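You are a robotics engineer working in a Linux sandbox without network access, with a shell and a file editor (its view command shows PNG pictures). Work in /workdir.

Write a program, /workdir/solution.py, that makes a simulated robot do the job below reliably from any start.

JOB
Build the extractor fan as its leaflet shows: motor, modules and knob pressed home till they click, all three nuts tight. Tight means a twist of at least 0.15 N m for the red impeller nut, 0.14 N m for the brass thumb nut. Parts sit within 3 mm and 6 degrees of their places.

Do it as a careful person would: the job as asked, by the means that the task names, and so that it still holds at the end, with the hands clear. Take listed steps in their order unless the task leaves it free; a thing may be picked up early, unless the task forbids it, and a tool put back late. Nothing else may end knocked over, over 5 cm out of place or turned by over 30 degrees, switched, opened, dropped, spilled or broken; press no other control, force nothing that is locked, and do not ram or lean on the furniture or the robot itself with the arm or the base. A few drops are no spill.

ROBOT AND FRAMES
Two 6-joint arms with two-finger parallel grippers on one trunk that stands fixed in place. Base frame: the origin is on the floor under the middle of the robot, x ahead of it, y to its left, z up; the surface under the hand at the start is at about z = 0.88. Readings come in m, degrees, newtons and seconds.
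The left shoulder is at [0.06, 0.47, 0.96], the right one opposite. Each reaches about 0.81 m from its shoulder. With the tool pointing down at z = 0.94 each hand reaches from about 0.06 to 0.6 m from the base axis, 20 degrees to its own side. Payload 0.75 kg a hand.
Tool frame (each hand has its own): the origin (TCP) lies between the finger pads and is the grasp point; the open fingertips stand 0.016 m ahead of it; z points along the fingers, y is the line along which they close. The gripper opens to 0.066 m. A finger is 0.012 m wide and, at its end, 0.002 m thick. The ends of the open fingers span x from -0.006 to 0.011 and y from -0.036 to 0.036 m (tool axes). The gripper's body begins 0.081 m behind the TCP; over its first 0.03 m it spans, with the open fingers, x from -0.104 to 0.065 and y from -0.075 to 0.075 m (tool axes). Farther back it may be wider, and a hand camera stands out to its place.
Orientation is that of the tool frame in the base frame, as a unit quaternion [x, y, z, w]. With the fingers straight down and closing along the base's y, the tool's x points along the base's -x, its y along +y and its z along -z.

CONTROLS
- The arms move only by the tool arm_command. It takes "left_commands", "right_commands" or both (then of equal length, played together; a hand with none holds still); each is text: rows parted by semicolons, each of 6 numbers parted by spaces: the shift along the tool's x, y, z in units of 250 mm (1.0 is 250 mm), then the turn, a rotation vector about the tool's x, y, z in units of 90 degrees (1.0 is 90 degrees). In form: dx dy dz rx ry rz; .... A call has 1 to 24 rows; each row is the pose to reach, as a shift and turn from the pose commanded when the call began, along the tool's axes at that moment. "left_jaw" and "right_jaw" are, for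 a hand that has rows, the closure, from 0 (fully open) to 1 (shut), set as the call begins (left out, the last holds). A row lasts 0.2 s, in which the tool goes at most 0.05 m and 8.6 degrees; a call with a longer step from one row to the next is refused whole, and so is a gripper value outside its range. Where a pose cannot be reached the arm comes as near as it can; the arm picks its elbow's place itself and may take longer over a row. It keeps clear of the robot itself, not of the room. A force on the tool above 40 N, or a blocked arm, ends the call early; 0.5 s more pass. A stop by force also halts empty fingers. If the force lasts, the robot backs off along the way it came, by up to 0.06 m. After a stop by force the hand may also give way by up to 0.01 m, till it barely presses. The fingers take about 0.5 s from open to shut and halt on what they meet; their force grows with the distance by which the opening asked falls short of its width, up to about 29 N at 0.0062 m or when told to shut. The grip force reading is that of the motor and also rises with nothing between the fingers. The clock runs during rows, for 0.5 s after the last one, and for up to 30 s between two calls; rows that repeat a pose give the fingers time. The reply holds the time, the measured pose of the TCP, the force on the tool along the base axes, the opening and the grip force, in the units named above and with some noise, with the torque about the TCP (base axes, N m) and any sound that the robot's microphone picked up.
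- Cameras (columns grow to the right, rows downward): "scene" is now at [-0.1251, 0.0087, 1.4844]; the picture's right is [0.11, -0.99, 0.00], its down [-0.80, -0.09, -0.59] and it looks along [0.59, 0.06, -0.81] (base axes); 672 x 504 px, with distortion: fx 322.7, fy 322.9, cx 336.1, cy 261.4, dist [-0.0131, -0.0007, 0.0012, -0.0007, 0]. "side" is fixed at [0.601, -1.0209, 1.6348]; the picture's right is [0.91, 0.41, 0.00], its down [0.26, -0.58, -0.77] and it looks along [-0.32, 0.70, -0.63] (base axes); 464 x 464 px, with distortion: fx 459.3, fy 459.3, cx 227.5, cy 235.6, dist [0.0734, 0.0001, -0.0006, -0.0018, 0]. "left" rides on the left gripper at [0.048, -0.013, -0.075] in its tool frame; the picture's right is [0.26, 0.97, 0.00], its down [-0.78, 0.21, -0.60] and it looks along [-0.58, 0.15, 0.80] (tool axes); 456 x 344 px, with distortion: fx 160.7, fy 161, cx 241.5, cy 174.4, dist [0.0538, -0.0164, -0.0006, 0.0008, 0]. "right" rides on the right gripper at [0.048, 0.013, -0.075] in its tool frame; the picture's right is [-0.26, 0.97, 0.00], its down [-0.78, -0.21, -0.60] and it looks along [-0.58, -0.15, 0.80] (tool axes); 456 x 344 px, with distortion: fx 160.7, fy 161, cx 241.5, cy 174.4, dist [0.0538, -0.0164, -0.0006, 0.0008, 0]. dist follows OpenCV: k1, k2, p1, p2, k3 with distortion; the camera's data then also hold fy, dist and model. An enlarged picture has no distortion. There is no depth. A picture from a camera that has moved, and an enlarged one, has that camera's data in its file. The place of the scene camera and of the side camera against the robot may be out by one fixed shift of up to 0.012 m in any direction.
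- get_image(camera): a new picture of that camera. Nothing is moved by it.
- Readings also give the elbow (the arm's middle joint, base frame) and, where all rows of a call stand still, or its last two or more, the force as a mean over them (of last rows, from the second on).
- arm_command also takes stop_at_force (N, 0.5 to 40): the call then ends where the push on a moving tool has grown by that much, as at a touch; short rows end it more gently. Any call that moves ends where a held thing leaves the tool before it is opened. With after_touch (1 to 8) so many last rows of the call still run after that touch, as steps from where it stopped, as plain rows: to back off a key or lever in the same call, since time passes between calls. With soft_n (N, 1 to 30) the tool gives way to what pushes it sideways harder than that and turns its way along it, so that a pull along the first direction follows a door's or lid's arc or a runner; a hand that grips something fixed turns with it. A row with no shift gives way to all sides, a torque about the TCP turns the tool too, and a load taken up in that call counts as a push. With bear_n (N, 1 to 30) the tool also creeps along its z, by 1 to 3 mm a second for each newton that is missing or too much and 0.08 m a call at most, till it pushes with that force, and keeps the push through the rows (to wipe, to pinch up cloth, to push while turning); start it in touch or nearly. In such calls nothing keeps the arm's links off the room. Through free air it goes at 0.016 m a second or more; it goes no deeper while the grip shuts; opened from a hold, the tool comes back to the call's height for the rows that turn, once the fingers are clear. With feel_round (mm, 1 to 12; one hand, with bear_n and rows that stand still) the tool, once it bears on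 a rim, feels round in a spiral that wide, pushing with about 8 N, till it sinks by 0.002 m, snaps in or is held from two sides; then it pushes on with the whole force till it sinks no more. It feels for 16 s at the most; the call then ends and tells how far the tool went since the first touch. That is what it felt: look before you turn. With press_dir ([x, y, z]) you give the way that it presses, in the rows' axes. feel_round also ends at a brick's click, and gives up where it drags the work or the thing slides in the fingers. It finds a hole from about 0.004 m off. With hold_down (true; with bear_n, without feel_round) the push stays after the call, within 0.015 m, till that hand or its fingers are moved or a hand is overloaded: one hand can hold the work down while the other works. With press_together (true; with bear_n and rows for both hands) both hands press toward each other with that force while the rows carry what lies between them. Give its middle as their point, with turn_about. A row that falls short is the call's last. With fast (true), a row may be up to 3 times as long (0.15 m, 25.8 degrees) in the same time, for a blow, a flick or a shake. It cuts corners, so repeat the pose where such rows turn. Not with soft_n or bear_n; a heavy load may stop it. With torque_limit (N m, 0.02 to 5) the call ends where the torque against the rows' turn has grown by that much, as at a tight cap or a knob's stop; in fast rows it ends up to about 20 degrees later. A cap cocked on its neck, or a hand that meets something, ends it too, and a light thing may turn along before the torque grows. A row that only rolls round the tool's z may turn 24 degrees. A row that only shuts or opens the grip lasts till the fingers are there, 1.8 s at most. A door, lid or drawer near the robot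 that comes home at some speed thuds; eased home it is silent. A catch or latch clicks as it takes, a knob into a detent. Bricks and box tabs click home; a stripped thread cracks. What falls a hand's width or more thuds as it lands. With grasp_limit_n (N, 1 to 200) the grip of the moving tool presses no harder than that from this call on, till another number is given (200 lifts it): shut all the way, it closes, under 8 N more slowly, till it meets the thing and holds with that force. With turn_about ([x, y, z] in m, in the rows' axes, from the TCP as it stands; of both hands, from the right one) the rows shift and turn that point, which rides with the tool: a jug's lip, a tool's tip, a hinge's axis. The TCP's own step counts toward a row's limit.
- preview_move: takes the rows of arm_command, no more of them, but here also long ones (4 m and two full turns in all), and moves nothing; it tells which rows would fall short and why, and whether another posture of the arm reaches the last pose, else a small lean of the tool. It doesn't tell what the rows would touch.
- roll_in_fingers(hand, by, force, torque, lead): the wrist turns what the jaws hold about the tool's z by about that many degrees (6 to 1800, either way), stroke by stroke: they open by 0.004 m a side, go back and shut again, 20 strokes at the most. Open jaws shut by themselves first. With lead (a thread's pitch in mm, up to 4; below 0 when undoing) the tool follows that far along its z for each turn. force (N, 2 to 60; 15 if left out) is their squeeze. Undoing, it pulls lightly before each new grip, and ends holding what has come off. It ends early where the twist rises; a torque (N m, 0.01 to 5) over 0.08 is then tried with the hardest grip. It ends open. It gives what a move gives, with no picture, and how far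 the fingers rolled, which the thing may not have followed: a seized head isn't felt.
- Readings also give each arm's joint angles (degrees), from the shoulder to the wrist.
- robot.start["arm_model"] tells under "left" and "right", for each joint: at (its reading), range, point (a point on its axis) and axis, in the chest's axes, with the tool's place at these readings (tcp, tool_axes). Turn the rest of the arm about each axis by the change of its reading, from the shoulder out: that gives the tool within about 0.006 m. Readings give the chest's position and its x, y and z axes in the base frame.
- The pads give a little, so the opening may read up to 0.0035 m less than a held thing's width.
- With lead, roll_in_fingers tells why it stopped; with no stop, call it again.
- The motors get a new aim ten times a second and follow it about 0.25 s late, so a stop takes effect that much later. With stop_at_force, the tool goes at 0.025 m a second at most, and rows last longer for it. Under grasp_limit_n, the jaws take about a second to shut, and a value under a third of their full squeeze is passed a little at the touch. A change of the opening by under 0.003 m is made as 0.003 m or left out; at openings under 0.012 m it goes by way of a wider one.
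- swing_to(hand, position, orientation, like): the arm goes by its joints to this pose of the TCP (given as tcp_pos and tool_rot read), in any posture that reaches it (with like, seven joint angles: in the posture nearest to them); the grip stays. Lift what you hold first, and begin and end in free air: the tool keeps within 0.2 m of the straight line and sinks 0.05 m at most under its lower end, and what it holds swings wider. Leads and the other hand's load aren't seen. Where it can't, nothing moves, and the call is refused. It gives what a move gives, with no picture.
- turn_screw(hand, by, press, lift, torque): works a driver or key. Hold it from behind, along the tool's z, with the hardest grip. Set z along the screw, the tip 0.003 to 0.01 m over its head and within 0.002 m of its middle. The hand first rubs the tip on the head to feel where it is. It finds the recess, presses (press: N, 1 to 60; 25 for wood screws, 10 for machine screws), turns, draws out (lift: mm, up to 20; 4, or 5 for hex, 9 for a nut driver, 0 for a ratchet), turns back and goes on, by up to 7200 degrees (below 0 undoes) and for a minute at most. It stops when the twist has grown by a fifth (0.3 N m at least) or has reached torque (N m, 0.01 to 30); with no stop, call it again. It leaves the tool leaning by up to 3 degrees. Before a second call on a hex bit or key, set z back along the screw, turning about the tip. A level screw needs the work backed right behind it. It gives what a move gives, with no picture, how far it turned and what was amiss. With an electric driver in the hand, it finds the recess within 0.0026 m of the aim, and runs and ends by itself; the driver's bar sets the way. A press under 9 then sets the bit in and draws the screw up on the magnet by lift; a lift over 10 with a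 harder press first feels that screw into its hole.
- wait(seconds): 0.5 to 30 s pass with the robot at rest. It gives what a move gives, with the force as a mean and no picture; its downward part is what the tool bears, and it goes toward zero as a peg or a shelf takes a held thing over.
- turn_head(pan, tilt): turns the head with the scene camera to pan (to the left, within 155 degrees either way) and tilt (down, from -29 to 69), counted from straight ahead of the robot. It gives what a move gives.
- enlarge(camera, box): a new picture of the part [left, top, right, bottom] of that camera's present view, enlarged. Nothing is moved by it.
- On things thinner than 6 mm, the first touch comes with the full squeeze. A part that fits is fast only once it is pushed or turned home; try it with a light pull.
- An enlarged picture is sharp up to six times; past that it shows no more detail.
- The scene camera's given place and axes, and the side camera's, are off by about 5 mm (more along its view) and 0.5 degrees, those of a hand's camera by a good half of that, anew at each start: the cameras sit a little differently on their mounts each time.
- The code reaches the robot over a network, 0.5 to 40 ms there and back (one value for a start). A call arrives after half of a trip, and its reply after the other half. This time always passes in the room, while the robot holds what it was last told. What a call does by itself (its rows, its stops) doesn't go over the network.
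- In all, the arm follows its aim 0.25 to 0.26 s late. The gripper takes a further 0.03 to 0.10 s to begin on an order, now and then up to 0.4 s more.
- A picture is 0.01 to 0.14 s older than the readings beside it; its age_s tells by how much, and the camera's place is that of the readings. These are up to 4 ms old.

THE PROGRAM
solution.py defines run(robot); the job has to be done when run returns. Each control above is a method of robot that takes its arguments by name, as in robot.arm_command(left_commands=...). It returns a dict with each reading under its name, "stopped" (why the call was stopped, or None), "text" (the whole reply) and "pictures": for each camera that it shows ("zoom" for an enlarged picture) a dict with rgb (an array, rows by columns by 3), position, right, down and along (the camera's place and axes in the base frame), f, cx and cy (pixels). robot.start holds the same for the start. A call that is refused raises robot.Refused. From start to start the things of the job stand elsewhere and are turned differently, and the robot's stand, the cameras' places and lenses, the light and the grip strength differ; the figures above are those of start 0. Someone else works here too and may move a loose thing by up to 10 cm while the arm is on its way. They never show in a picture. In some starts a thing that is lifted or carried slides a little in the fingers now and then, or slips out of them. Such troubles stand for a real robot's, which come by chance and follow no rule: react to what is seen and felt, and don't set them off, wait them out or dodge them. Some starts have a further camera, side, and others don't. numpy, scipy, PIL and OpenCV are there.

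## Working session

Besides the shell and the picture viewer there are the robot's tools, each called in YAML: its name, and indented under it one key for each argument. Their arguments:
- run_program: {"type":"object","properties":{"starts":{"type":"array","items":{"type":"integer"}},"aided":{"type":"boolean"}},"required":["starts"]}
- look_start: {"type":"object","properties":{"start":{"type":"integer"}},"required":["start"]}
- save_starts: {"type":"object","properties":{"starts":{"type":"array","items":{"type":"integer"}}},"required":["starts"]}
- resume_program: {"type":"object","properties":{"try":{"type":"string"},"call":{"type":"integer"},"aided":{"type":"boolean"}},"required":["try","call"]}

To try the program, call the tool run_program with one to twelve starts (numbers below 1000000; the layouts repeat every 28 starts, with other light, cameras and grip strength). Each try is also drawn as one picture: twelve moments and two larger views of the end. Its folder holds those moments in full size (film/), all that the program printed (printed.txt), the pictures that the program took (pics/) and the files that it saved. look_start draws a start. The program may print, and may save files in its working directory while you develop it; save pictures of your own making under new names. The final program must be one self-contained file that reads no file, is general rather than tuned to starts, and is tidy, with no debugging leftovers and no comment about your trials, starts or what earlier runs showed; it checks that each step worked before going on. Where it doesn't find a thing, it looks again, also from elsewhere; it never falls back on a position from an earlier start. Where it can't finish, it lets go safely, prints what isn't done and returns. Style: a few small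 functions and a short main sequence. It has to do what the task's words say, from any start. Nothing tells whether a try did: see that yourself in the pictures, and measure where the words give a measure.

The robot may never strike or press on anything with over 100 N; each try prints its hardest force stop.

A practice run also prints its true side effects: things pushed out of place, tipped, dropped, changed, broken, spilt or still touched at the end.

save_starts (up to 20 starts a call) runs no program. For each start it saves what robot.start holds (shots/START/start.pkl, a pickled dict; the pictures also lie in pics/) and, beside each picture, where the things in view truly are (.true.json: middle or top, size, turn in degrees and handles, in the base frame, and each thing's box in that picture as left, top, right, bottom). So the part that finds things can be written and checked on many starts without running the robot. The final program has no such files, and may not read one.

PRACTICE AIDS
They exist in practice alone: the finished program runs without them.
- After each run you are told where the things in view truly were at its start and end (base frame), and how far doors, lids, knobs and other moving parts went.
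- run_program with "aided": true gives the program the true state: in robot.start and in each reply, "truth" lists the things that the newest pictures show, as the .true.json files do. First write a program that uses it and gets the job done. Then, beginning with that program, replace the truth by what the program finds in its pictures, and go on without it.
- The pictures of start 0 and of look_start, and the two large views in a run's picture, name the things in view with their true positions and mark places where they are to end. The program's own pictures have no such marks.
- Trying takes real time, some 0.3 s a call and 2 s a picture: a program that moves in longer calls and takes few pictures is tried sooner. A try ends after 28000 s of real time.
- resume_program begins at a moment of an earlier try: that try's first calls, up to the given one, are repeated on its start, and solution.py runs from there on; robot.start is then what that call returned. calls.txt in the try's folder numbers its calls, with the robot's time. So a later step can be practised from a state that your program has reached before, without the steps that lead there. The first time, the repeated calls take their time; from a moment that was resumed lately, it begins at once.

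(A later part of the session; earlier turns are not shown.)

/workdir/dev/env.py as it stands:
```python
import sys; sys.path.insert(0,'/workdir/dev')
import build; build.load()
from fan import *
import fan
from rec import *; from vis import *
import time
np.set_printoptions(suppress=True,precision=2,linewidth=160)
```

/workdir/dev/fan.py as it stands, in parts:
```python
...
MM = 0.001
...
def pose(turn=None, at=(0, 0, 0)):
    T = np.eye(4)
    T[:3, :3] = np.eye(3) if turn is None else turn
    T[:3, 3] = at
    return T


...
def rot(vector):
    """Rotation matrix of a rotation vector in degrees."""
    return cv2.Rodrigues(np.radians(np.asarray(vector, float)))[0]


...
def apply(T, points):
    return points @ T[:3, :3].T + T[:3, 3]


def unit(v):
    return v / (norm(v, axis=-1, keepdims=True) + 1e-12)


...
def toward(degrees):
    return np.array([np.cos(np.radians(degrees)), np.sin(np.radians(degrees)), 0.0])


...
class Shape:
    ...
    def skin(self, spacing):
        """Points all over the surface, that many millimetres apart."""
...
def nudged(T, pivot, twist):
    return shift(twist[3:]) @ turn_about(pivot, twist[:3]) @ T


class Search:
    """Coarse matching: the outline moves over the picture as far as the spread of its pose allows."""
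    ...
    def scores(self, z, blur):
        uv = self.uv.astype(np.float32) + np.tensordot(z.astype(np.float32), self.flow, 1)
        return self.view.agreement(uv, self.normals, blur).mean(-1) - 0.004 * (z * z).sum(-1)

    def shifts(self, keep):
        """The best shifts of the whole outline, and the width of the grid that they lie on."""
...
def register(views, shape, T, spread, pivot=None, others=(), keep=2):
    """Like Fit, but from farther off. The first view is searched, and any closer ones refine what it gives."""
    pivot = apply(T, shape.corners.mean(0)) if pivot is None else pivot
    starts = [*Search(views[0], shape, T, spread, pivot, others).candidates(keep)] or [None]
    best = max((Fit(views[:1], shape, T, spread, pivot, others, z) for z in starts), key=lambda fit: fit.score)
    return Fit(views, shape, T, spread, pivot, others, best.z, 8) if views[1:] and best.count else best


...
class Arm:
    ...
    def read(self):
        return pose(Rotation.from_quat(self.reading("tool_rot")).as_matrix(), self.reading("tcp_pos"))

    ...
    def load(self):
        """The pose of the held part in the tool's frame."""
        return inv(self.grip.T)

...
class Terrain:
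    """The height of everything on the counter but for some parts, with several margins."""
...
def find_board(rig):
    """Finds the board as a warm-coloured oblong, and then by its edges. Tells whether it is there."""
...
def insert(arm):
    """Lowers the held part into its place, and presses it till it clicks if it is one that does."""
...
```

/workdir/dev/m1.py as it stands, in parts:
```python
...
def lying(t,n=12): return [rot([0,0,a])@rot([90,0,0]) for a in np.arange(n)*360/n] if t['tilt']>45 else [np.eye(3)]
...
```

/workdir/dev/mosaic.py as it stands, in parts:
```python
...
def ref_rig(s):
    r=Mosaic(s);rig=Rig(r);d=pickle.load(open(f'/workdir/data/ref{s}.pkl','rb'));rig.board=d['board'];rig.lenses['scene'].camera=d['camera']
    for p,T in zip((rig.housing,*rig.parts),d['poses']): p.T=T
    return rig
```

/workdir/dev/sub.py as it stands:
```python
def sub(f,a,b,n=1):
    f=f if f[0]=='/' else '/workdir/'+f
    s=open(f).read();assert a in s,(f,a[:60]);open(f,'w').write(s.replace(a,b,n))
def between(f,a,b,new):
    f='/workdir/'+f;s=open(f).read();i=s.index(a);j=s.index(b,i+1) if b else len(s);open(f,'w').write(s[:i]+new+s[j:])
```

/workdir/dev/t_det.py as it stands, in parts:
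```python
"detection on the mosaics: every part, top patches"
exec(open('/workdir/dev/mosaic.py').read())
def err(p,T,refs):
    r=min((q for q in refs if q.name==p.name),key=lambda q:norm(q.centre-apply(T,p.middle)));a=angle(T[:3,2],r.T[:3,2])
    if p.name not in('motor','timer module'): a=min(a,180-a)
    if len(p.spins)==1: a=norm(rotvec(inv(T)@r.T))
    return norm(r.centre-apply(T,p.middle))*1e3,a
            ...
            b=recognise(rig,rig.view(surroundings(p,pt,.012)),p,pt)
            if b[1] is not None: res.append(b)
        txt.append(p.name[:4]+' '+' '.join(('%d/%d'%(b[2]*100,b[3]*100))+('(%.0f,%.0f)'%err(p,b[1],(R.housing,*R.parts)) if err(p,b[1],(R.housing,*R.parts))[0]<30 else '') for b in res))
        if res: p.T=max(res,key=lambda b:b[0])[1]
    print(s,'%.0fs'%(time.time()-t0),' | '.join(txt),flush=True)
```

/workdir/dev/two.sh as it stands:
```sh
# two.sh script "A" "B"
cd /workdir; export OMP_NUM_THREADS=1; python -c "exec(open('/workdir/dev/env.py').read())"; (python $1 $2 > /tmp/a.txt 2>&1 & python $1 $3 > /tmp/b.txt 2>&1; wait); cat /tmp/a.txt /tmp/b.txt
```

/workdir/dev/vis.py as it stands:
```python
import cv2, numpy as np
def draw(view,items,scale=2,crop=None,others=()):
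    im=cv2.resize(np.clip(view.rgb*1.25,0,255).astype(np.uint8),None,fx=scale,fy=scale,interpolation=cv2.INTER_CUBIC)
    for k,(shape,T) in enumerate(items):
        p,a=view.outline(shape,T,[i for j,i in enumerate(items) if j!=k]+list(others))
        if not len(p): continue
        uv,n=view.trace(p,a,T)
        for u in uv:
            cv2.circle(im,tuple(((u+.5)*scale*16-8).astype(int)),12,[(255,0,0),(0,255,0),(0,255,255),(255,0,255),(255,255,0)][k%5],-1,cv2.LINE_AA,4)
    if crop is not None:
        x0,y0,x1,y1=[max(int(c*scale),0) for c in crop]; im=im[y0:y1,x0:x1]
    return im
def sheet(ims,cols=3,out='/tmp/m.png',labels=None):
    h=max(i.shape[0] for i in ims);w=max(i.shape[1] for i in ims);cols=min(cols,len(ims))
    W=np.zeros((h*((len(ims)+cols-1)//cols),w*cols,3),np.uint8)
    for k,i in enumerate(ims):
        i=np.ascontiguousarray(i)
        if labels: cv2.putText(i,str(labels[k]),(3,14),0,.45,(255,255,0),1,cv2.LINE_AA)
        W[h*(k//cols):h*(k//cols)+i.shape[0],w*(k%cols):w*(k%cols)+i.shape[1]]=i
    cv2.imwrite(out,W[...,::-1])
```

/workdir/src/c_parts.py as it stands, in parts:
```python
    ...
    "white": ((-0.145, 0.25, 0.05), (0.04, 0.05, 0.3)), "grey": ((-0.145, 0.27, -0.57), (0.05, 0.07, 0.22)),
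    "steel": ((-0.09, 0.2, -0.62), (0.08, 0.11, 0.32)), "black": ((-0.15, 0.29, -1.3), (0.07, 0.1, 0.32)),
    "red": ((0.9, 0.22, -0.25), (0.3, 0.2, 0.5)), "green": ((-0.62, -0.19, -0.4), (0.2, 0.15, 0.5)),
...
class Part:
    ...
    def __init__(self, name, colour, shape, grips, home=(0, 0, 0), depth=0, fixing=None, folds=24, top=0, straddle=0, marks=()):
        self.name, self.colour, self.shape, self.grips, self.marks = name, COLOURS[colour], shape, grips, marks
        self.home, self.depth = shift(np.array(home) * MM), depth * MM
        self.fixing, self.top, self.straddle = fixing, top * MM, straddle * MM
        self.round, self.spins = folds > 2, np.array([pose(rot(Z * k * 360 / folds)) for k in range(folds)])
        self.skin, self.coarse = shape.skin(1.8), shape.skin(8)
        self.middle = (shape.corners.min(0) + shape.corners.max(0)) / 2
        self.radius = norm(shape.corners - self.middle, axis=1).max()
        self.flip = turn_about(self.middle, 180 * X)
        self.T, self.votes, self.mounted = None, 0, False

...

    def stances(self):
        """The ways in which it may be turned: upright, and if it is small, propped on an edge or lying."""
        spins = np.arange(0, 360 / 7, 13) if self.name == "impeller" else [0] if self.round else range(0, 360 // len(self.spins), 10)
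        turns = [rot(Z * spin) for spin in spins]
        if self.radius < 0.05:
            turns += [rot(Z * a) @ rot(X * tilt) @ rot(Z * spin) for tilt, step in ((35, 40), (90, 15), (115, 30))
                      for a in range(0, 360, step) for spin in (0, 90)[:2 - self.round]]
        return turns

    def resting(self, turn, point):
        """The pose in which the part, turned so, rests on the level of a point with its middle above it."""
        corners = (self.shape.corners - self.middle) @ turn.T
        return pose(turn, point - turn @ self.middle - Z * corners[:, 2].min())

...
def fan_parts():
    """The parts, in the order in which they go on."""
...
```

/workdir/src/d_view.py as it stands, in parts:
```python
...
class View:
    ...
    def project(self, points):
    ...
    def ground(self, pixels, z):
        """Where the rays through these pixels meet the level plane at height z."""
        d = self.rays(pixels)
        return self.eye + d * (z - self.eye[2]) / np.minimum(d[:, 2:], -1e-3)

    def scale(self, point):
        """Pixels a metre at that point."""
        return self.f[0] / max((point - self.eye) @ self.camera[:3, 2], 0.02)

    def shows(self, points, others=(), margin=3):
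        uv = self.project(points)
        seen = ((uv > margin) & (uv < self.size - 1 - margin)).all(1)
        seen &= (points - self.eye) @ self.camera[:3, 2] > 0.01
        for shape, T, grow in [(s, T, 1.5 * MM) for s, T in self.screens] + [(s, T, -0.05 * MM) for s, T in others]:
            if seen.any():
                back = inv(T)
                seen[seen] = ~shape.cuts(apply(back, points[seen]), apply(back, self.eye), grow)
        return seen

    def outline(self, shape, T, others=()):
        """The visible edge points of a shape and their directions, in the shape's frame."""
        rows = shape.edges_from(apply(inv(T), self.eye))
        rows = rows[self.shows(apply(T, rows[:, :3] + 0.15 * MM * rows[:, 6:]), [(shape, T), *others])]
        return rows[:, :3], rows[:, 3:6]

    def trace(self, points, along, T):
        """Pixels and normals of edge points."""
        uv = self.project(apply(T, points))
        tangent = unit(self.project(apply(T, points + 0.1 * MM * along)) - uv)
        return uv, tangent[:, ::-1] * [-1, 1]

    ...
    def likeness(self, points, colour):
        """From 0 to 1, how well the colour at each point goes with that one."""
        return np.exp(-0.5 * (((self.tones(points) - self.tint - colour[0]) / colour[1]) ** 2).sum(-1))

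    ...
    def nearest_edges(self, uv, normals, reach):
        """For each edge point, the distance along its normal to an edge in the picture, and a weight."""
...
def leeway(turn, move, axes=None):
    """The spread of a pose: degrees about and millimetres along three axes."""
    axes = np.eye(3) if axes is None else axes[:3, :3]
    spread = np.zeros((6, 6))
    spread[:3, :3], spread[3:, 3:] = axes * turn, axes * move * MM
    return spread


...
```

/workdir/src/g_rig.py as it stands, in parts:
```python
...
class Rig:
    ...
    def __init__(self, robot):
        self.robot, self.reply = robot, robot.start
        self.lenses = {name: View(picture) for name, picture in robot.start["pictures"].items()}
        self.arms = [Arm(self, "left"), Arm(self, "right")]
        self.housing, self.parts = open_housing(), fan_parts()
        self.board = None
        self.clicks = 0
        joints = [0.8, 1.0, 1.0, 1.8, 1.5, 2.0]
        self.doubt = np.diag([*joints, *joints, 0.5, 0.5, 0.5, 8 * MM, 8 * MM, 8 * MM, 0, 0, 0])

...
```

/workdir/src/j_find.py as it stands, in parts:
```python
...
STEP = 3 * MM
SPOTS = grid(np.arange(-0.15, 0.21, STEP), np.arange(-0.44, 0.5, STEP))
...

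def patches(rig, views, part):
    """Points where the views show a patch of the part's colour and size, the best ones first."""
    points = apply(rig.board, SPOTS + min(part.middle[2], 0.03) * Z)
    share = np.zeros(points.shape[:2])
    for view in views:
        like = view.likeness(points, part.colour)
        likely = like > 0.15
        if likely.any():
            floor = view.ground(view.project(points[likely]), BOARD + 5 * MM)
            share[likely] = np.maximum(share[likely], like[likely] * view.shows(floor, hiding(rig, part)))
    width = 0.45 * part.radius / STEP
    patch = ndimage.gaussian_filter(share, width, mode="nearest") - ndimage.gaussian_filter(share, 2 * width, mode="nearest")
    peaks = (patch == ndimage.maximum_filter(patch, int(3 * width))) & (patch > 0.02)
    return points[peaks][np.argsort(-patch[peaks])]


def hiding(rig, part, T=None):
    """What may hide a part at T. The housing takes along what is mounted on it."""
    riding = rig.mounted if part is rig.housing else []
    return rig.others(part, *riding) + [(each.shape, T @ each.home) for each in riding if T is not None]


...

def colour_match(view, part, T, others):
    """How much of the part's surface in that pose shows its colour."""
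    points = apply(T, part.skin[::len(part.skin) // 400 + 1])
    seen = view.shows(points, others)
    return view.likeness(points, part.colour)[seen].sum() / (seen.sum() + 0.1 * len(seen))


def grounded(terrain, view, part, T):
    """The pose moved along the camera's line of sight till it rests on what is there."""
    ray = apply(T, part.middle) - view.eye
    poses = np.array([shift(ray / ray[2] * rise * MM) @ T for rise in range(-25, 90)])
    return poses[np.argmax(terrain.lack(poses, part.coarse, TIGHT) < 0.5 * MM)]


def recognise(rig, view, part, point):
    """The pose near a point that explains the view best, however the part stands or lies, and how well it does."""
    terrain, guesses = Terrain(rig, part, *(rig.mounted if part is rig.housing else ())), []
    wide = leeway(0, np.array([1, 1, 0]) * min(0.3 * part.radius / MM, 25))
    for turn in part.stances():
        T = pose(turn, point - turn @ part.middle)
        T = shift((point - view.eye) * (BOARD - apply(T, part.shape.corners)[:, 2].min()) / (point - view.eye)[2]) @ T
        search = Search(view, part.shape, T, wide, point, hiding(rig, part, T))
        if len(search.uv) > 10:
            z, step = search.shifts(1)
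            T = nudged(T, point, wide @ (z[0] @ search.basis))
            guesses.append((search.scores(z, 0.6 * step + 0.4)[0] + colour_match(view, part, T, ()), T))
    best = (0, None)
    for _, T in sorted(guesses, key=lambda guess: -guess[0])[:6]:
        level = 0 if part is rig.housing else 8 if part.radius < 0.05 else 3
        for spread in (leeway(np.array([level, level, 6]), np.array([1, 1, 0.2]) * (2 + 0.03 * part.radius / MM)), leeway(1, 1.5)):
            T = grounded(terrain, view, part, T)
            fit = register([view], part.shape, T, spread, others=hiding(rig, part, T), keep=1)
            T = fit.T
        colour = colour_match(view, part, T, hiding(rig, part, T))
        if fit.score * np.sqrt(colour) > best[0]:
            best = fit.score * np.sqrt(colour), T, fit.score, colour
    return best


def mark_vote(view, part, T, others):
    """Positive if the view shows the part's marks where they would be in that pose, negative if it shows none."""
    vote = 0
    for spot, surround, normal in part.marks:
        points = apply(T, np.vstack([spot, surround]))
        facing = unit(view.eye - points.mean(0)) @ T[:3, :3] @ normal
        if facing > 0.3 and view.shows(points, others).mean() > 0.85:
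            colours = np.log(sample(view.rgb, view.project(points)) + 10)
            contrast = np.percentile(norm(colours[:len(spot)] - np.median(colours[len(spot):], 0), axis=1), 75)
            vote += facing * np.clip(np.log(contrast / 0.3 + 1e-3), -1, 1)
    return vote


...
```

View /tmp/m.png

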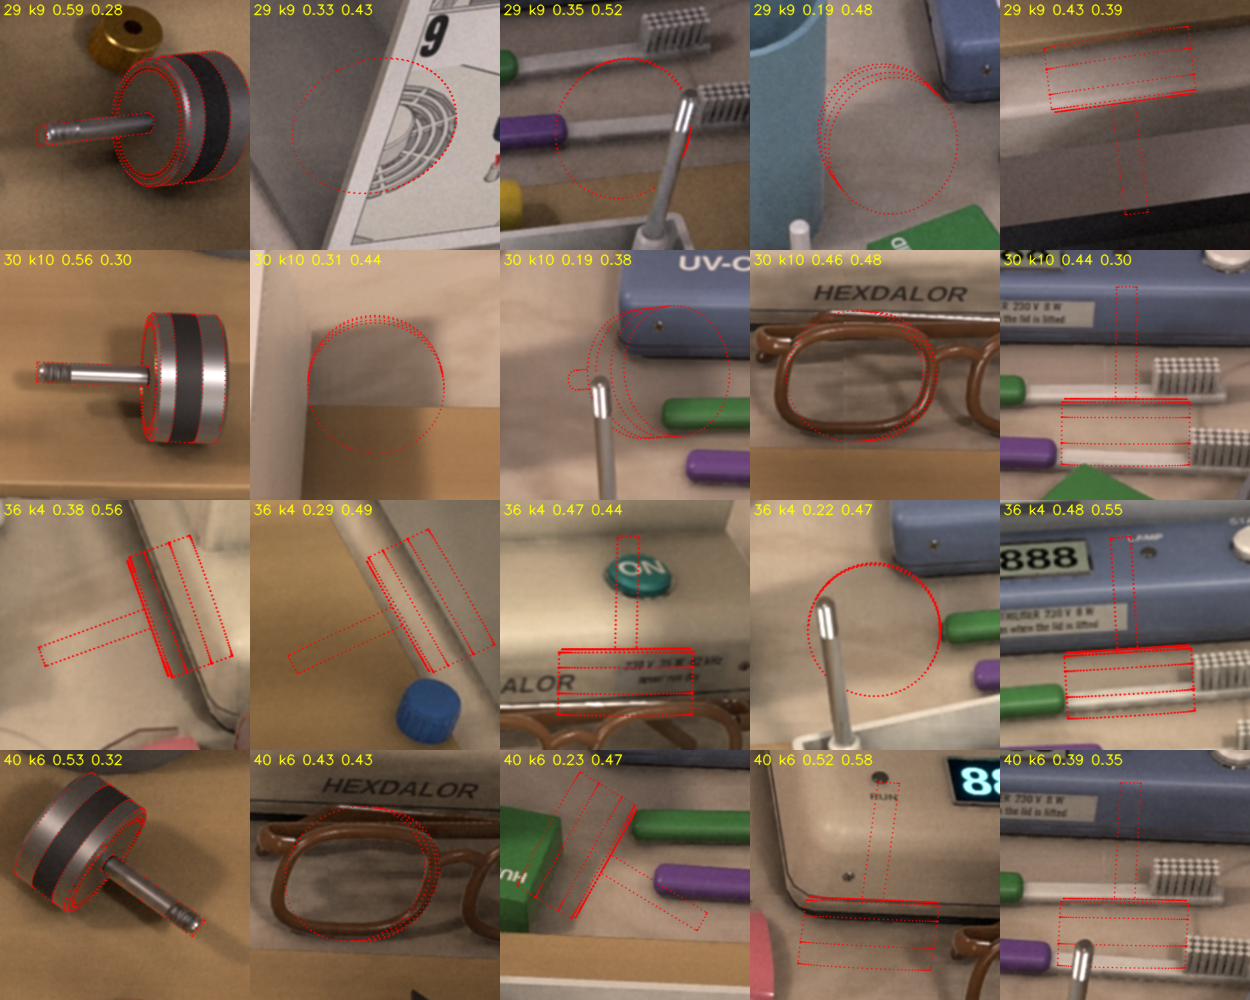

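```bash
cd /workdir && python - <<'E'
import sys;sys.path.insert(0,'/workdir/dev')
from sub import *
sub('src/d_view.py','''    def shows(self, points, others=(), margin=3):
        uv = self.project(points)
        seen = ((uv > margin) & (uv < self.size - 1 - margin)).all(1)''','''    def shows(self, points, others=(), grow=-0.05 * MM):
        uv = self.project(points)
        seen = ((uv > 3) & (uv < self.size - 4)).all(1)''')
sub('src/d_view.py','''        for shape, T, grow in [(s, T, 1.5 * MM) for s, T in self.screens] + [(s, T, -0.05 * MM) for s, T in others]:''','''        for shape, T, by in [(s, T, 1.5 * MM) for s, T in self.screens] + [(s, T, grow) for s, T in others]:''')
sub('src/d_view.py','apply(back, self.eye), grow)','apply(back, self.eye), by)')
sub('src/c_parts.py','"steel": ((-0.09, 0.2, -0.62), (0.08, 0.11, 0.32))','"dark": ((-0.14, 0.27, -0.95), (0.06, 0.08, 0.25))')
sub('src/c_parts.py','"steel"','"dark"')
sub('src/c_parts.py','''        self.middle = (shape''','''        self.paint = self.skin[abs(self.skin[:, 2] - 12.2 * MM) < 3.5 * MM] if name == "motor" else self.skin
        self.middle = (shape''')
between('src/j_find.py','def patches(','def hiding(','''def patches(rig, views, part):
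    """Points where the views show a patch of the part's colour and size, the best ones first."""
    points = apply(rig.board, SPOTS + min(part.paint[:, 2].mean(), 0.03) * Z)
    share = np.zeros(points.shape[:2])
    for view in views:
        like = view.likeness(points, part.colour)
        likely = like > 0.15
        if likely.any():
            floor = view.ground(view.project(points[likely]), BOARD + 5 * MM)
            share[likely] = np.maximum(share[likely], like[likely] * view.shows(floor, hiding(rig, part)))
    share *= np.where((abs(SPOTS[..., :2]) < [0.115, 0.385]).all(2), 1, 0.5)
    width = 0.25 * np.ptp(part.paint, axis=0).mean() / STEP
    patch = ndimage.gaussian_filter(share, width, mode="nearest") - ndimage.gaussian_filter(share, 2 * width, mode="nearest")
    peaks = (patch == ndimage.maximum_filter(patch, int(4 * width))) & (patch > 0.015)
    return points[peaks][np.argsort(-patch[peaks])]


''')
between('src/j_find.py','def colour_match(','def grounded(','''def colour_match(view, part, T, others):
    """How much of the part's surface in that pose shows its colour."""
    points = apply(T, part.paint[::len(part.paint) // 400 + 1])
    seen = view.shows(points, others)
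    front = view.shows(points + unit(view.eye - points) * 1.5 * MM, [(part.shape, T)])
    return view.likeness(points, part.colour)[seen & front].sum() / (0.5 * (seen & front).sum() + 0.5 * front.sum() + 1)


def edge_match(view, part, T, others):
    """How well the picture's edges follow the part's outline, in all of its directions."""
    points, along = view.outline(part.shape, T)
    clear = view.shows(apply(T, points), others, MM)
    if clear.sum() < 10:
        return 0
    uv, normals = view.trace(points[clear], along[clear], T)
    gap, weight = view.nearest_edges(uv, normals, 2)
    cell = 1.5 * MM * view.scale(T[:3, 3])
    _, which, crowd = np.unique(np.round(uv / cell), axis=0, return_inverse=True, return_counts=True)
    ways = np.array([toward(a)[:2] for a in range(0, 180, 30)])
    shares = (normals @ ways.T) ** 8 / crowd[which.ravel(), None]
    hits = (weight * np.exp(-(gap / 1.6) ** 2)) @ shares / (shares.sum(0) + 0.02 * shares.sum())
    return np.exp(np.log(hits + 0.01).mean())


''')
sub('src/j_find.py','''        if fit.score * np.sqrt(colour) > best[0]:
            best = fit.score * np.sqrt(colour), T, fit.score, colour
''','''        edges = edge_match(view, part, T, hiding(rig, part, T))
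        if edges * np.sqrt(colour) > best[0]:
            best = edges * np.sqrt(colour), T, edges, colour
''')
sub('src/j_find.py','leeway(1, 1.5)):','leeway(np.array([level, level, 6]) / 3, 2)):')
E
bash dev/two.sh dev/t_det.py "28 29 30 31 32 33 34" "36 37 38 39 40 41"
```

```text
28 39s hous 69/62(0,0) 16/43 18/52 | cove 24/66 69/66(0,0) 21/63 | duct 71/56(0,0) 71/57(0,0) 20/1 | impe 54/67(9,0) 22/9 28/4 | time 63/62(0,0) 22/16 26/18 | moto 68/8(0,0) 24/21 21/26 | humi 56/68(0,0) 19/32 23/24 | capa 55/53(1,0) 23/13 | red  71/59(1,0) | bras 66/72(1,0) 70/60(0,0) | bras 70/60(0,0) 65/69(13,1) 68/69(13,1) | knob 74/51(0,0) 30/73 36/40
29 36s hous 64/46(0,0) 15/77 20/46 | cove 19/64 67/71(1,0) 20/48 | duct 60/41(0,0) 61/41(1,0) 18/12 | impe 47/51(3,0) 19/27 17/59 | time 63/62(0,0) 21/16 | moto 20/50 24/72 28/30 | humi 55/58(1,0) 20/49 22/21 | capa 49/52(3,9) 33/1 | red  70/51(1,0) 38/10 | bras 67/62(0,0) 65/56(1,0) 35/2 | bras 65/56(1,0) 69/60(19,1) 35/2 | knob 73/51(1,0) 32/74 31/48
30 34s hous 65/53(0,0) 15/63 18/21 | cove 19/71 65/59(1,0) 16/14 | duct 69/65(0,0) 68/65(0,0) 22/9 | impe 50/66(4,0) 22/8 23/18 | time 64/68(0,0) 10/19 | moto 57/47(2,0) 58/47(2,0) 20/66 | humi 60/66(0,0) 24/27 26/8 | capa 74/61(0,0) | red  68/62(2,0) | bras 71/70(0,0) 71/40(2,5) 30/30 | bras 71/40(2,5) 71/68(15,1) 30/30 | knob 72/60(0,0) 26/84 30/3
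31 35s hous 68/61(0,0) 18/73 15/38 | cove 21/67 68/74(1,0) 17/23 | duct 71/50(0,0) 73/50(0,0) 17/0 | impe 52/56(2,0) 17/7 21/6 | time 62/61(0,0) 16/32 | moto 68/53(1,0) 68/53(1,0) 22/16 | humi 41/18(19,88) 26/25 19/23 | capa 55/65(0,0) | red  65/53(2,0) 44/12 | bras 70/60(1,0) 63/62(1,1) 35/20 | bras 63/62(1,1) 70/58(15,0) 71/58(15,0) | knob 73/49(1,0) 30/77 72/49(1,0)
32 37s hous 68/54(0,0) 18/64 16/42 | cove 24/43 69/60(1,0) 69/61(1,0) | duct 68/46(0,0) 68/46(0,0) 22/6 | impe 48/54(4,0) 26/21 23/18 | time 61/65(1,0) 62/65(1,0) 21/8 | moto 37/39(13,91) 20/68 18/64 | humi 65/28(7,50) 28/26 23/25 | capa 50/17(14,74) | red  71/60(1,0) 69/60(1,0) | bras 73/63(2,0) 65/9(2,13) 64/9(1,13) | bras 71/62(17,1) 65/9(2,13) 64/9(1,13) | knob 73/57(0,0) 27/80 31/5
33 37s hous 68/64(0,0) 17/49 19/39 | cove 24/70 69/61(0,0) 22/54 | duct 71/48(0,0) 71/48(0,0) 15/23 | impe 53/65(6,0) 22/28 37/3 | time 66/63(1,0) 19/31 | moto 64/54(0,0) 18/49 22/27 | humi 58/69(1,0) 23/24 18/30 | capa 73/59(0,0) 34/6 27/10 | red  73/57(1,0) | bras 75/70(1,0) 65/65(0,0) 43/23 | bras 65/65(0,0) 71/67(14,1) 43/23 | knob 75/51(0,0) 34/77
34 37s hous 68/61(0,0) 15/62 16/39 | cove 24/67 68/70(0,0) 18/46 | duct 69/56(0,0) 69/57(0,0) 15/1 | impe 48/58(2,0) 21/8 22/14 | time 62/63(0,0) 62/63(0,0) 21/0 | moto 68/65(0,0) 18/62 39/3 | humi 58/70(1,0) 21/23 23/24 | capa 58/52(0,1) 58/52(0,1) 31/7 | red  71/60(0,0) 71/60(0,0) | bras 69/74(0,0) 70/54(1,0) 71/54(1,0) | bras 70/54(1,0) 71/54(1,0) 66/71(14,1) | knob 71/63(4,1) 24/79
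36 36s hous 67/49(0,0) 20/67 21/40 | cove 22/51 67/66(1,0) 18/62 | duct 70/60(1,0) 69/60(1,0) 16/13 | impe 52/57(2,0) 25/15 28/4 | time 63/65(1,0) 63/65(1,0) 25/26 | moto 19/72 36/15 55/39(1,1) | humi 53/52(5,31) 24/24 24/24 | capa 65/72(0,0) | red  76/62(1,0) | bras 73/59(0,0) 74/59(0,0) 71/15(0,0) | bras 75/56(15,1) 71/15(0,0) 32/34 | knob 69/50(1,0) 26/78 32/6
37 36s hous 67/62(0,0) 18/55 18/54 | cove 26/47 68/52(1,0) 66/49(1,0) | duct 67/49(0,0) 67/49(0,0) 67/49(0,0) | impe 47/48(4,0) 20/26 25/17 | time 59/67(1,0) 21/19 | moto 55/56(0,0) 16/69 38/6 | humi 53/66(1,0) 19/31 23/27 | capa 66/68(1,0) 65/68(1,0) 36/12 | red  68/68(1,0) | bras 68/63(0,0) 73/23(1,0) 37/30 | bras 70/62(19,1) 73/23(1,0) 37/30 | knob 72/56(0,0) 27/83 31/38
38 39s hous 67/66(0,0) 17/56 18/89 | cove 20/70 69/57(1,0) 19/41 | duct 71/52(0,0) 72/54(0,0) 16/1 | impe 52/66(5,0) 25/8 31/3 | time 63/62(0,0) 23/15 28/17 | moto 66/54(0,0) 16/53 23/27 | humi 53/60(2,0) 22/24 22/24 | capa 74/18(4,28) 43/1 | red  45/27(12,60) | bras 67/71(0,0) 68/71(0,0) 70/67(0,0) | bras 67/71(0,0) 68/71(0,0) 70/63(15,1) | knob 72/51(0,0) 28/71
39 35s hous 65/59(0,0) 15/66 20/48 | cove 22/60 68/72(0,0) 16/58 | duct 65/55(0,0) 65/55(0,0) 24/10 | impe 48/46(4,0) 23/6 17/11 | time 56/62(1,0) 56/62(0,0) 22/29 | moto 57/62(0,0) 57/62(0,0) 18/52 | humi 55/71(0,0) 25/26 29/25 | capa 69/49(0,0) 35/3 | red  77/16(2,21) | bras 72/61(3,1) 72/68(5,0) 71/68(5,0) | bras 72/61(3,1) 66/66(21,1) 41/17 | knob 31/84 64/56(1,0) 63/56(1,0)
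40 36s hous 66/54(0,0) 14/69 18/41 | cove 19/59 67/55(1,0) 21/47 | duct 65/50(0,0) 64/50(0,0) 19/10 | impe 47/57(3,0) 22/18 32/12 | time 59/61(0,0) 20/6 | moto 54/39(1,0) 15/80 17/61 | humi 57/55(1,0) 56/57(1,0) 18/27 | capa 62/65(0,0) | red  70/48(0,1) 30/13 | bras 65/61(0,0) 70/55(0,0) 38/24 | bras 65/61(0,0) 69/51(15,1) 38/24 | knob 73/57(1,0) 27/69
41 38s hous 66/61(0,0) 17/54 15/41 | cove 21/69 69/63(0,0) 17/47 | duct 66/55(0,0) 65/55(0,0) 14/2 | impe 52/66(9,0) 26/4 28/7 | time 62/64(1,0) 17/23 21/17 | moto 59/50(0,0) 60/50(0,0) 23/36 | humi 51/77(1,0) 22/23 23/26 | capa 62/66(0,0) 31/40 | red  72/59(1,0) | bras 70/69(0,0) 70/38(0,0) 41/29 | bras 70/38(0,0) 67/66(13,2) 41/29 | knob 72/56(0,0) 29/80
```

```bash
cd /workdir && python - <<'E'
import sys;sys.path.insert(0,'/workdir/dev')
from sub import *
sub('src/c_parts.py','"dark": ((-0.14, 0.27, -0.95), (0.06, 0.08, 0.25))','"steel": ((-0.11, 0.23, -0.85), (0.07, 0.1, 0.27))')
sub('src/c_parts.py','"dark"','"steel"')
sub('src/c_parts.py','''        self.paint = self.skin[abs(self.skin[:, 2] - 12.2 * MM) < 3.5 * MM] if name == "motor" else self.skin
''','')
between('src/j_find.py','def patches(','def colour_match(','''def patches(rig, views, part):
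    """Points where the views show a patch of the part's colour and size, the best ones first."""
    points = apply(rig.board, SPOTS + min(part.skin[:, 2].mean(), 0.03) * Z)
    alike = [(other.shape, other.T) for other in (rig.housing, *rig.parts)
             if other is not part and other.T is not None and norm(np.subtract(other.colour[0], part.colour[0])[:2]) < 0.2]
    share = np.zeros(points.shape[:2])
    for view in views:
        like = view.likeness(points, part.colour)
        likely = like > 0.15
        if likely.any():
            floor = view.ground(view.project(points[likely]), BOARD + 2 * MM)
            share[likely] = np.maximum(share[likely], like[likely] * view.shows(floor, alike, MM))
    share *= np.where((abs(SPOTS[..., :2]) < [0.115, 0.385]).all(2), 1, 0.5)
    width = part.skin.std(0).mean() * 0.85 / STEP
    patch = ndimage.gaussian_filter(share, width, mode="nearest") - ndimage.gaussian_filter(share, 2 * width, mode="nearest")
    peaks = (patch == ndimage.maximum_filter(patch, int(5 * width))) & (patch > 0.015)
    return points[peaks][np.argsort(-patch[peaks])]


def hiding(rig, part, T):
    """What may hide a part at T. The housing takes along what is mounted on it."""
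    riding = rig.mounted if part is rig.housing else []
    return rig.others(part, *riding) + [(each.shape, T @ each.home) for each in riding]


def surroundings(part, centre, room):
    return centre + (part.radius + room) * np.vstack([np.eye(3), -np.eye(3)])


''')
sub('src/j_find.py','part.paint[::len(part.paint)','part.skin[::len(part.skin)')
between('src/j_find.py','def grounded(','def mark_vote(','''def merit(rig, view, part, T):
    """How well the view bears out that the part is at T."""
    others = hiding(rig, part, T)
    return edge_match(view, part, T, others) * colour_match(view, part, T, others) ** 0.2


def grounded(terrain, view, part, T):
    """The pose, moved along the camera's line of sight till it rests on what is there."""
    ray = apply(T, part.middle) - view.eye
    poses = np.tile(T, (125, 1, 1))
    poses[:, :3, 3] += np.outer(np.arange(95, -30, -1) * MM + BOARD - apply(T, part.shape.corners)[:, 2].min(), ray / ray[2])
    lack = terrain.lack(poses, part.coarse[::len(part.coarse) // 150 + 1], TIGHT)
    return poses[max(np.flatnonzero((lack < 0.5 * MM) & (np.maximum.accumulate(lack) < part.radius)), default=95)]


def recognise(rig, view, part, point):
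    """The pose near a point that explains the view best, however the part stands or lies, after its merit."""
    terrain, guesses = Terrain(rig, part, *(each for each in rig.parts if part is rig.housing or not each.mounted)), []
    wide = leeway(0, np.array([1, 1, 0]) * min(0.3 * part.radius / MM, 25))
    for turn in part.stances():
        T = grounded(terrain, view, part, pose(turn, point - turn @ part.skin.mean(0)))
        search = Search(view, part.shape, T, wide, point, hiding(rig, part, T))
        if len(search.uv) > 10:
            z, step = search.shifts(1)
            T = nudged(T, point, wide @ (z[0] @ search.basis))
            guesses.append((search.scores(z, 0.6 * step + 0.4)[0] + view.likeness(apply(T, part.coarse), part.colour).mean(), T))
    tilt = 0 if part is rig.housing else 8 if part.radius < 0.05 else 3
    spread = leeway(np.array([tilt, tilt, 6]), np.array([1, 1, 0.2]) * (2 + 0.03 * part.radius / MM))
    found = [(0, None)]
    for _, T in sorted(guesses, key=lambda guess: -guess[0])[:6]:
        for share in (1, 0.4):
            T = grounded(terrain, view, part, T)
            T = register([view], part.shape, T, spread * share, others=hiding(rig, part, T), keep=1).T
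        found.append((merit(rig, view, part, T), T))
    return max(found, key=lambda each: each[0])


''')
sub('dev/t_det.py',"('%d/%d'%(b[2]*100,b[3]*100))","('%d'%(b[0]*100))")
sub('dev/t_det.py',"[:3]:","[:6]:")
sub('dev/t_det.py',"            if b[1] is not None: res.append(b)\n","            if b[1] is not None: res.append(b)\n            if b[0]>.46: break\n")
sub('dev/t_det.py',"if res: p.T","if res and max(b[0] for b in res)>.36: p.T")
sub('dev/t_det.py',"    if len(p.spins)==1","    if p.name=='impeller': return norm((T-r.T)[:3,3])*1e3,a\n    if len(p.spins)==1")
E
bash dev/two.sh dev/t_det.py "28 29 30 31 32 33 34" "36 37 38 39 40 41"
```

```text
28 21s hous 63(0,0) | cove 50(9,1) | duct 62(1,0) | impe 44(0,0) 14 11 10 12 10 | time 57(1,0) | moto 55(1,0) | humi 51(1,0) | capa 52(1,0) | red  64(0,0) | bras 61(0,0) | bras 63(0,0) | knob 64(0,0)
29 25s hous 55(0,0) | cove 62(1,0) | duct 49(1,0) | impe 43(5,0) 17 14 19 16 9 | time 57(0,0) | moto 21 44(0,0) 15 20 15 25 | humi 47(0,1) | capa 48(3,9) | red  61(1,0) | bras 61(1,0) | bras 60(0,0) | knob 64(0,0)
30 24s hous 57(0,0) | cove 56(5,0) | duct 62(1,0) | impe 41(1,0) 13 14 11 12 14 | time 60(0,0) | moto 44(1,0) 35 16 14 15 32 | humi 56(1,0) | capa 67(0,0) | red  62(0,0) | bras 66(1,0) | bras 47(5,49) | knob 65(0,0)
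31 26s hous 61(0,0) | cove 52(10,1) | duct 60(1,0) | impe 45(1,0) 45(1,0) 13 12 13 | time 56(0,0) | moto 57(0,0) | humi 31(19,87) 18 15 42 8(23,52) | capa 51(1,0) | red  58(0,0) | bras 64(1,0) | bras 57(1,1) | knob 32 35 37 26 63(0,0)
32 18s hous 60(0,0) | cove 63(1,0) | duct 56(1,0) | impe 41(1,0) 19 12 13 12 16 | time 56(1,0) | moto 51(1,0) | humi 50(7,50) | capa 48(1,35) | red  62(1,0) | bras 67(1,0) | bras 49(7,89) | knob 66(1,0)
33 18s hous 62(0,0) | cove 62(1,0) | duct 59(1,0) | impe 45(0,0) 19 13 15 12 | time 60(0,0) | moto 46(1,0) | humi 52(1,1) | capa 65(0,0) | red  64(0,0) | bras 70(0,0) | bras 60(0,0) | knob 65(1,0)
34 17s hous 61(0,0) | cove 64(1,0) | duct 60(1,0) | impe 43(1,0) 13 13 13 16 9 | time 56(1,0) | moto 51(1,0) | humi 54(0,0) | capa 51(0,0) | red  62(1,1) | bras 64(0,0) | bras 62(1,0) | knob 46
36 20s hous 58(0,0) | cove 62(1,0) | duct 62(0,0) | impe 46(0,0) | time 58(1,0) | moto 12 13 32 11 11 16 | humi 47(4,31) | capa 61(0,0) | red  69(0,0) | bras 65(1,0) | bras 56(4,9) | knob 60(1,0)
37 24s hous 61(0,0) | cove 60(2,0) | duct 56(1,0) | impe 38(0,0) 38(0,0) 15 8 16 17 | time 55(0,0) | moto 42(1,0) 29 13 15 30 28 | humi 49(1,0) | capa 62(0,0) | red  62(1,0) | bras 58(0,0) | bras 49(10,77) | knob 64(0,0)
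38 21s hous 62(0,0) | cove 61(2,0) | duct 60(1,0) | impe 43(2,0) 14 14 13 14 | time 58(0,0) | moto 51(1,0) | humi 49(1,0) | capa 53(4,28) | red  56(2,20) | bras 63(0,0) | bras 65(1,0) | knob 38 39 37 63(0,0)
39 25s hous 58(0,0) | cove 52(10,1) | duct 56(1,0) | impe 40(1,0) 14 13 14 11 | time 51(1,0) | moto 44(1,0) 33 15 33 29 21 | humi 51(1,0) | capa 60(0,0) | red  52(2,22) | bras 65(2,0) | bras 66(5,0) | knob 33 36 40 32 58(1,0)
40 28s hous 59(0,0) | cove 59(2,0) | duct 55(1,0) | impe 41(1,0) 42(1,0) 16 15 12 10 | time 54(1,0) | moto 42(0,0) 17 15 16 27 30 | humi 51(1,0) | capa 55(4,0) | red  60(1,0) | bras 59(1,0) | bras 62(1,0) | knob 65(1,0)
41 21s hous 60(0,0) | cove 62(1,0) | duct 58(1,0) | impe 46(7,0) | time 56(0,0) | moto 45(0,0) 27 12 27 27 14 | humi 48(1,0) | capa 57(0,0) | red  64(0,0) | bras 65(0,0) | bras 58(1,0) | knob 64(0,0)
```

```bash
cd /workdir && python - <<'E'
import sys;sys.path.insert(0,'/workdir/dev')
from sub import *
between('src/c_parts.py','    def stances(','    def resting(','''    def stances(self):
        """The ways in which it may be turned: upright, and if it is small, propped on an edge or lying."""
        spins = range(0, 51, 13) if self.name == "impeller" else [0] if self.round else range(0, 360 // len(self.spins), 10)
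        if self.radius < 0.02:
            tilts = ((32, 360, 36), (62, 360, 45), (90, 180, 20))
        elif self.radius < 0.03:
            tilts = ((35, 360, 45), (68, 360, 24), (90, 180, 15))
        else:
            tilts = ((20, 360, 60), (90, 360, 15), (112, 360, 24)) * (self.fixing == "click")
        return [rot(Z * spin) for spin in spins] + [rot(Z * a) @ rot(X * tilt) @ rot(Z * spin) for tilt, end, step in tilts
                                                    for a in range(0, end, step) for spin in (0, 90)[:2 - self.round]]

''')
sub('src/j_find.py','part.coarse[::len(part.coarse) // 150 + 1]','part.coarse')
between('src/j_find.py','    alike = [','    share = np.zeros','''    known = rig.others(part, *([rig.housing, rig.cover] if rig.cover.mounted else []))
''')
sub('src/j_find.py','BOARD + 2 * MM)','BOARD + 5.5 * MM)')
sub('src/j_find.py','floor, alike, MM','floor, known, MM')
sub('src/j_find.py','-guess[0])[:6]','-guess[0])[:8]')
sub('src/g_rig.py','''        self.board = None
''','''        self.cover = next(part for part in self.parts if part.name == "cover")
        self.board = None
''')
sub('dev/t_det.py',"b[0]>.46","b[0]>.41")
E
python -c "
exec(open('/workdir/dev/env.py').read())
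print([(p.name,round(p.radius,3),len(p.stances())) for p in fan_parts()])"
bash dev/two.sh dev/t_det.py "28 29 30 31 32 33 34" "36 37 38 39 40 41" | sed -E 's/\| [a-z ]{4} [4-7][0-9]\([0-2],[0-2]\) //g; s/\| [a-z ]{4} [4-7][0-9]\([0-2],[0-2]\)$//'
```

```text
[('duct ring', np.float64(0.057), 1), ('motor', np.float64(0.038), 46), ('impeller', np.float64(0.047), 4), ('red nut', np.float64(0.014), 28), ('humidity module', np.float64(0.027), 88), ('capacitor', np.float64(0.023), 36), ('timer module', np.float64(0.045), 108), ('cover', np.float64(0.116), 36), ('brass nut', np.float64(0.013), 28), ('brass nut', np.float64(0.013), 28), ('knob', np.float64(0.011), 28)]
28 18s hous 63(0,0) | cove 19 48(11,1) 
29 18s hous 55(0,0) | cove 18 62(1,0) | impe 43(5,0) | moto 18 44(0,0) | capa 48(3,9) 
30 18s hous 57(0,0) | cove 20 43(13,1) | bras 59(2,5) 
31 20s hous 61(0,0) | cove 52(10,1) | humi 37(26,87) 20 20 8(22,52) 
32 17s hous 60(0,0) | cove 19 63(1,0) | humi 51(7,50) | capa 48(1,35) | bras 47(7,85) 
33 18s hous 62(0,0) | cove 20 62(1,0) 
34 17s hous 61(0,0) | cove 19 64(1,0) | knob 63(3,0)
36 19s hous 58(0,0) | cove 21 62(1,0) | moto 11 44(1,1) | humi 47(4,31) 
37 20s hous 61(0,0) | cove 21 59(2,0) | impe 38(0,0) 38(0,0) 12 9 8 12 | bras 42(9,84) 
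38 18s hous 62(0,0) | cove 18 61(2,0) | capa 53(4,28) | red  53(2,57) 
39 20s hous 58(0,0) | cove 23 50(12,1) 11 9 11 11 8 | red  33(21,88) | bras 67(4,0) | knob 41
40 19s hous 59(0,0) | cove 16 59(2,0) 
41 22s hous 60(0,0) | cove 19 62(1,0) 8 9 11 9 8 | humi 48(3,6) 
```

```bash
cd /workdir && cat >> dev/vis.py <<'E'
def crop(v,p,T,o=(),size=250,k=1.3):
    from fan import apply
    c=v.project(apply(T,p.middle));r=v.scale(apply(T,p.middle))*p.radius*k
    im=draw(v,[(p.shape,T)],3,(*(c-r),*(c+r)),o);return cv2.resize(im,(size,size),interpolation=cv2.INTER_AREA)
E
cat > /tmp/t.py <<'E'
exec(open('/workdir/dev/mosaic.py').read())
ims=[];lab=[]
for s,i in ((28,7),(32,9),(37,8),(39,10),(31,4)):
    rig=ref_rig(s);find_board(rig);p=rig.parts[i];T=p.T;p.T=None;ter=Terrain(rig,*rig.parts)
    views=[rig.view(apply(rig.board,SPOTS[::20,k].reshape(-1,3))) for k in np.array_split(np.arange(SPOTS.shape[1]),3)]
    P=patches(rig,views,p);k=norm(P-apply(T,p.middle),axis=1).argmin()
    v=rig.view(surroundings(p,P[k],.012))
    print(s,p.name,k,'lack',mm(ter.lack(T[None],p.coarse,TIGHT)),'grounded',mm((grounded(ter,v,p,T)-T)[:3,3]),'merit %.2f'%merit(rig,v,p,T),'low',mm(apply(T,p.skin)[:,2].min()),mm(P[k]-apply(T,p.middle)))
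    ims.append(crop(v,p,T,rig.others(),200));lab.append(s)
    pt=P[k if i==7 else 0];v=rig.view(surroundings(p,pt,.012));b=recognise(rig,v,p,pt);ims.append(crop(v,p,b[1],rig.others(),200));lab.append('%.2f'%b[0]);print('   ',mm(apply(b[1],p.middle)-apply(T,p.middle)))
sheet(ims,6,labels=lab)
E
python /tmp/t.py
```

```text
28 cover 1 lack [6.6] grounded [-6.7 -4.5  7.5] merit 0.62 low 876.5 [-35.1 -36.3  -4.7]
    [-6.7 -4.3  7.3]
32 brass nut 2 lack [0.6] grounded [-0.9  0.3  1.1] merit 0.31 low 879.9 [ 3.4 11.8  4.4]
    [  -4.7 -212.6   -4.2]
37 brass nut 1 lack [0.] grounded [-0.1  0.   0.1] merit 0.55 low 879.8 [6.6 5.1 4.5]
    [ 239.8 -144.    -0.3]
39 knob 2 lack [0.9] grounded [-0.6  0.2  0.8] merit 0.56 low 879.1 [-0.8  2.1  9. ]
    [166.4 232.1  11.9]
31 humidity module 0 lack [0.3] grounded [-0.3 -0.1  0.3] merit 0.49 low 888.7 [  3.1 -16.8  12.4]
    [-19.8 -10.8  12.6]
```

View /tmp/m.png

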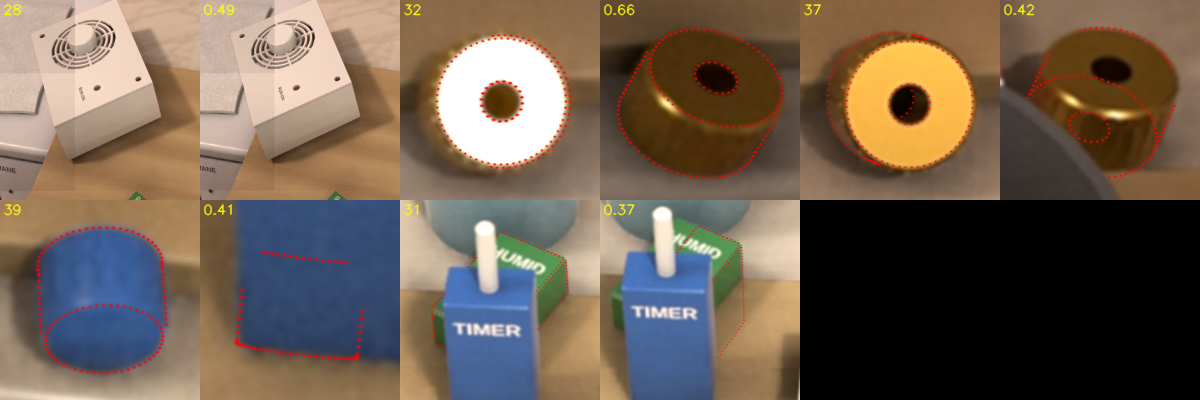

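```bash
cd /workdir && python - <<'E'
import pickle
d=pickle.load(open('data/mosaic40.pkl','rb'))
for t in d['truth']: print({k:v for k,v in t.items() if k in('name','centre','size','foot_top_z')}) if not any(w in t['name'] for w in 'nut module fan impeller ring knob capacitor'.split()) else 0
for s in (28,30,31,39):
    print([ {k:v for k,v in t.items() if k in('centre','foot_top_z','tilt')} for t in pickle.load(open(f'data/mosaic{s}.pkl','rb'))['truth'] if t['name'] in('fan cover','fan parts board')])
E
```

```text
{'name': 'spectacles', 'centre': [0.479, -0.345, 0.901], 'size': [0.138, 0.05, 0.041], 'foot_top_z': [0.88, 0.921]}
{'name': 'washing machine start button', 'centre': [0.288, 0.45, 0.748]}
{'name': 'toothbrush', 'centre': [0.471, -0.035, 0.888], 'size': [0.186, 0.012, 0.016], 'foot_top_z': [0.88, 0.896]}
{'name': 'toothbrush', 'centre': [0.504, -0.025, 0.888], 'size': [0.186, 0.012, 0.016], 'foot_top_z': [0.88, 0.896]}
{'name': 'dental retainer', 'centre': [0.489, -0.2, 0.885], 'size': [0.062, 0.045, 0.011], 'foot_top_z': [0.879, 0.89]}
{'name': 'tooth mug', 'centre': [0.494, 0.165, 0.928], 'size': [0.066, 0.063, 0.095], 'foot_top_z': [0.88, 0.975]}
[{'centre': [0.388, 0.356, 0.922], 'tilt': 7, 'foot_top_z': [0.877, 0.968]}, {'centre': [0.332, 0.01, 0.884], 'tilt': 0, 'foot_top_z': [0.88, 0.889]}]
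[{'centre': [0.483, 0.349, 0.921], 'tilt': 5, 'foot_top_z': [0.878, 0.965]}, {'centre': [0.432, 0.01, 0.884], 'tilt': 0, 'foot_top_z': [0.88, 0.889]}]
[{'centre': [0.418, 0.337, 0.919], 'tilt': 8, 'foot_top_z': [0.874, 0.964]}, {'centre': [0.382, -0.04, 0.884], 'tilt': 0, 'foot_top_z': [0.88, 0.889]}]
[{'centre': [0.536, 0.307, 0.921], 'tilt': 4, 'foot_top_z': [0.88, 0.961]}, {'centre': [0.482, -0.04, 0.884], 'tilt': 0, 'foot_top_z': [0.88, 0.889]}]
```

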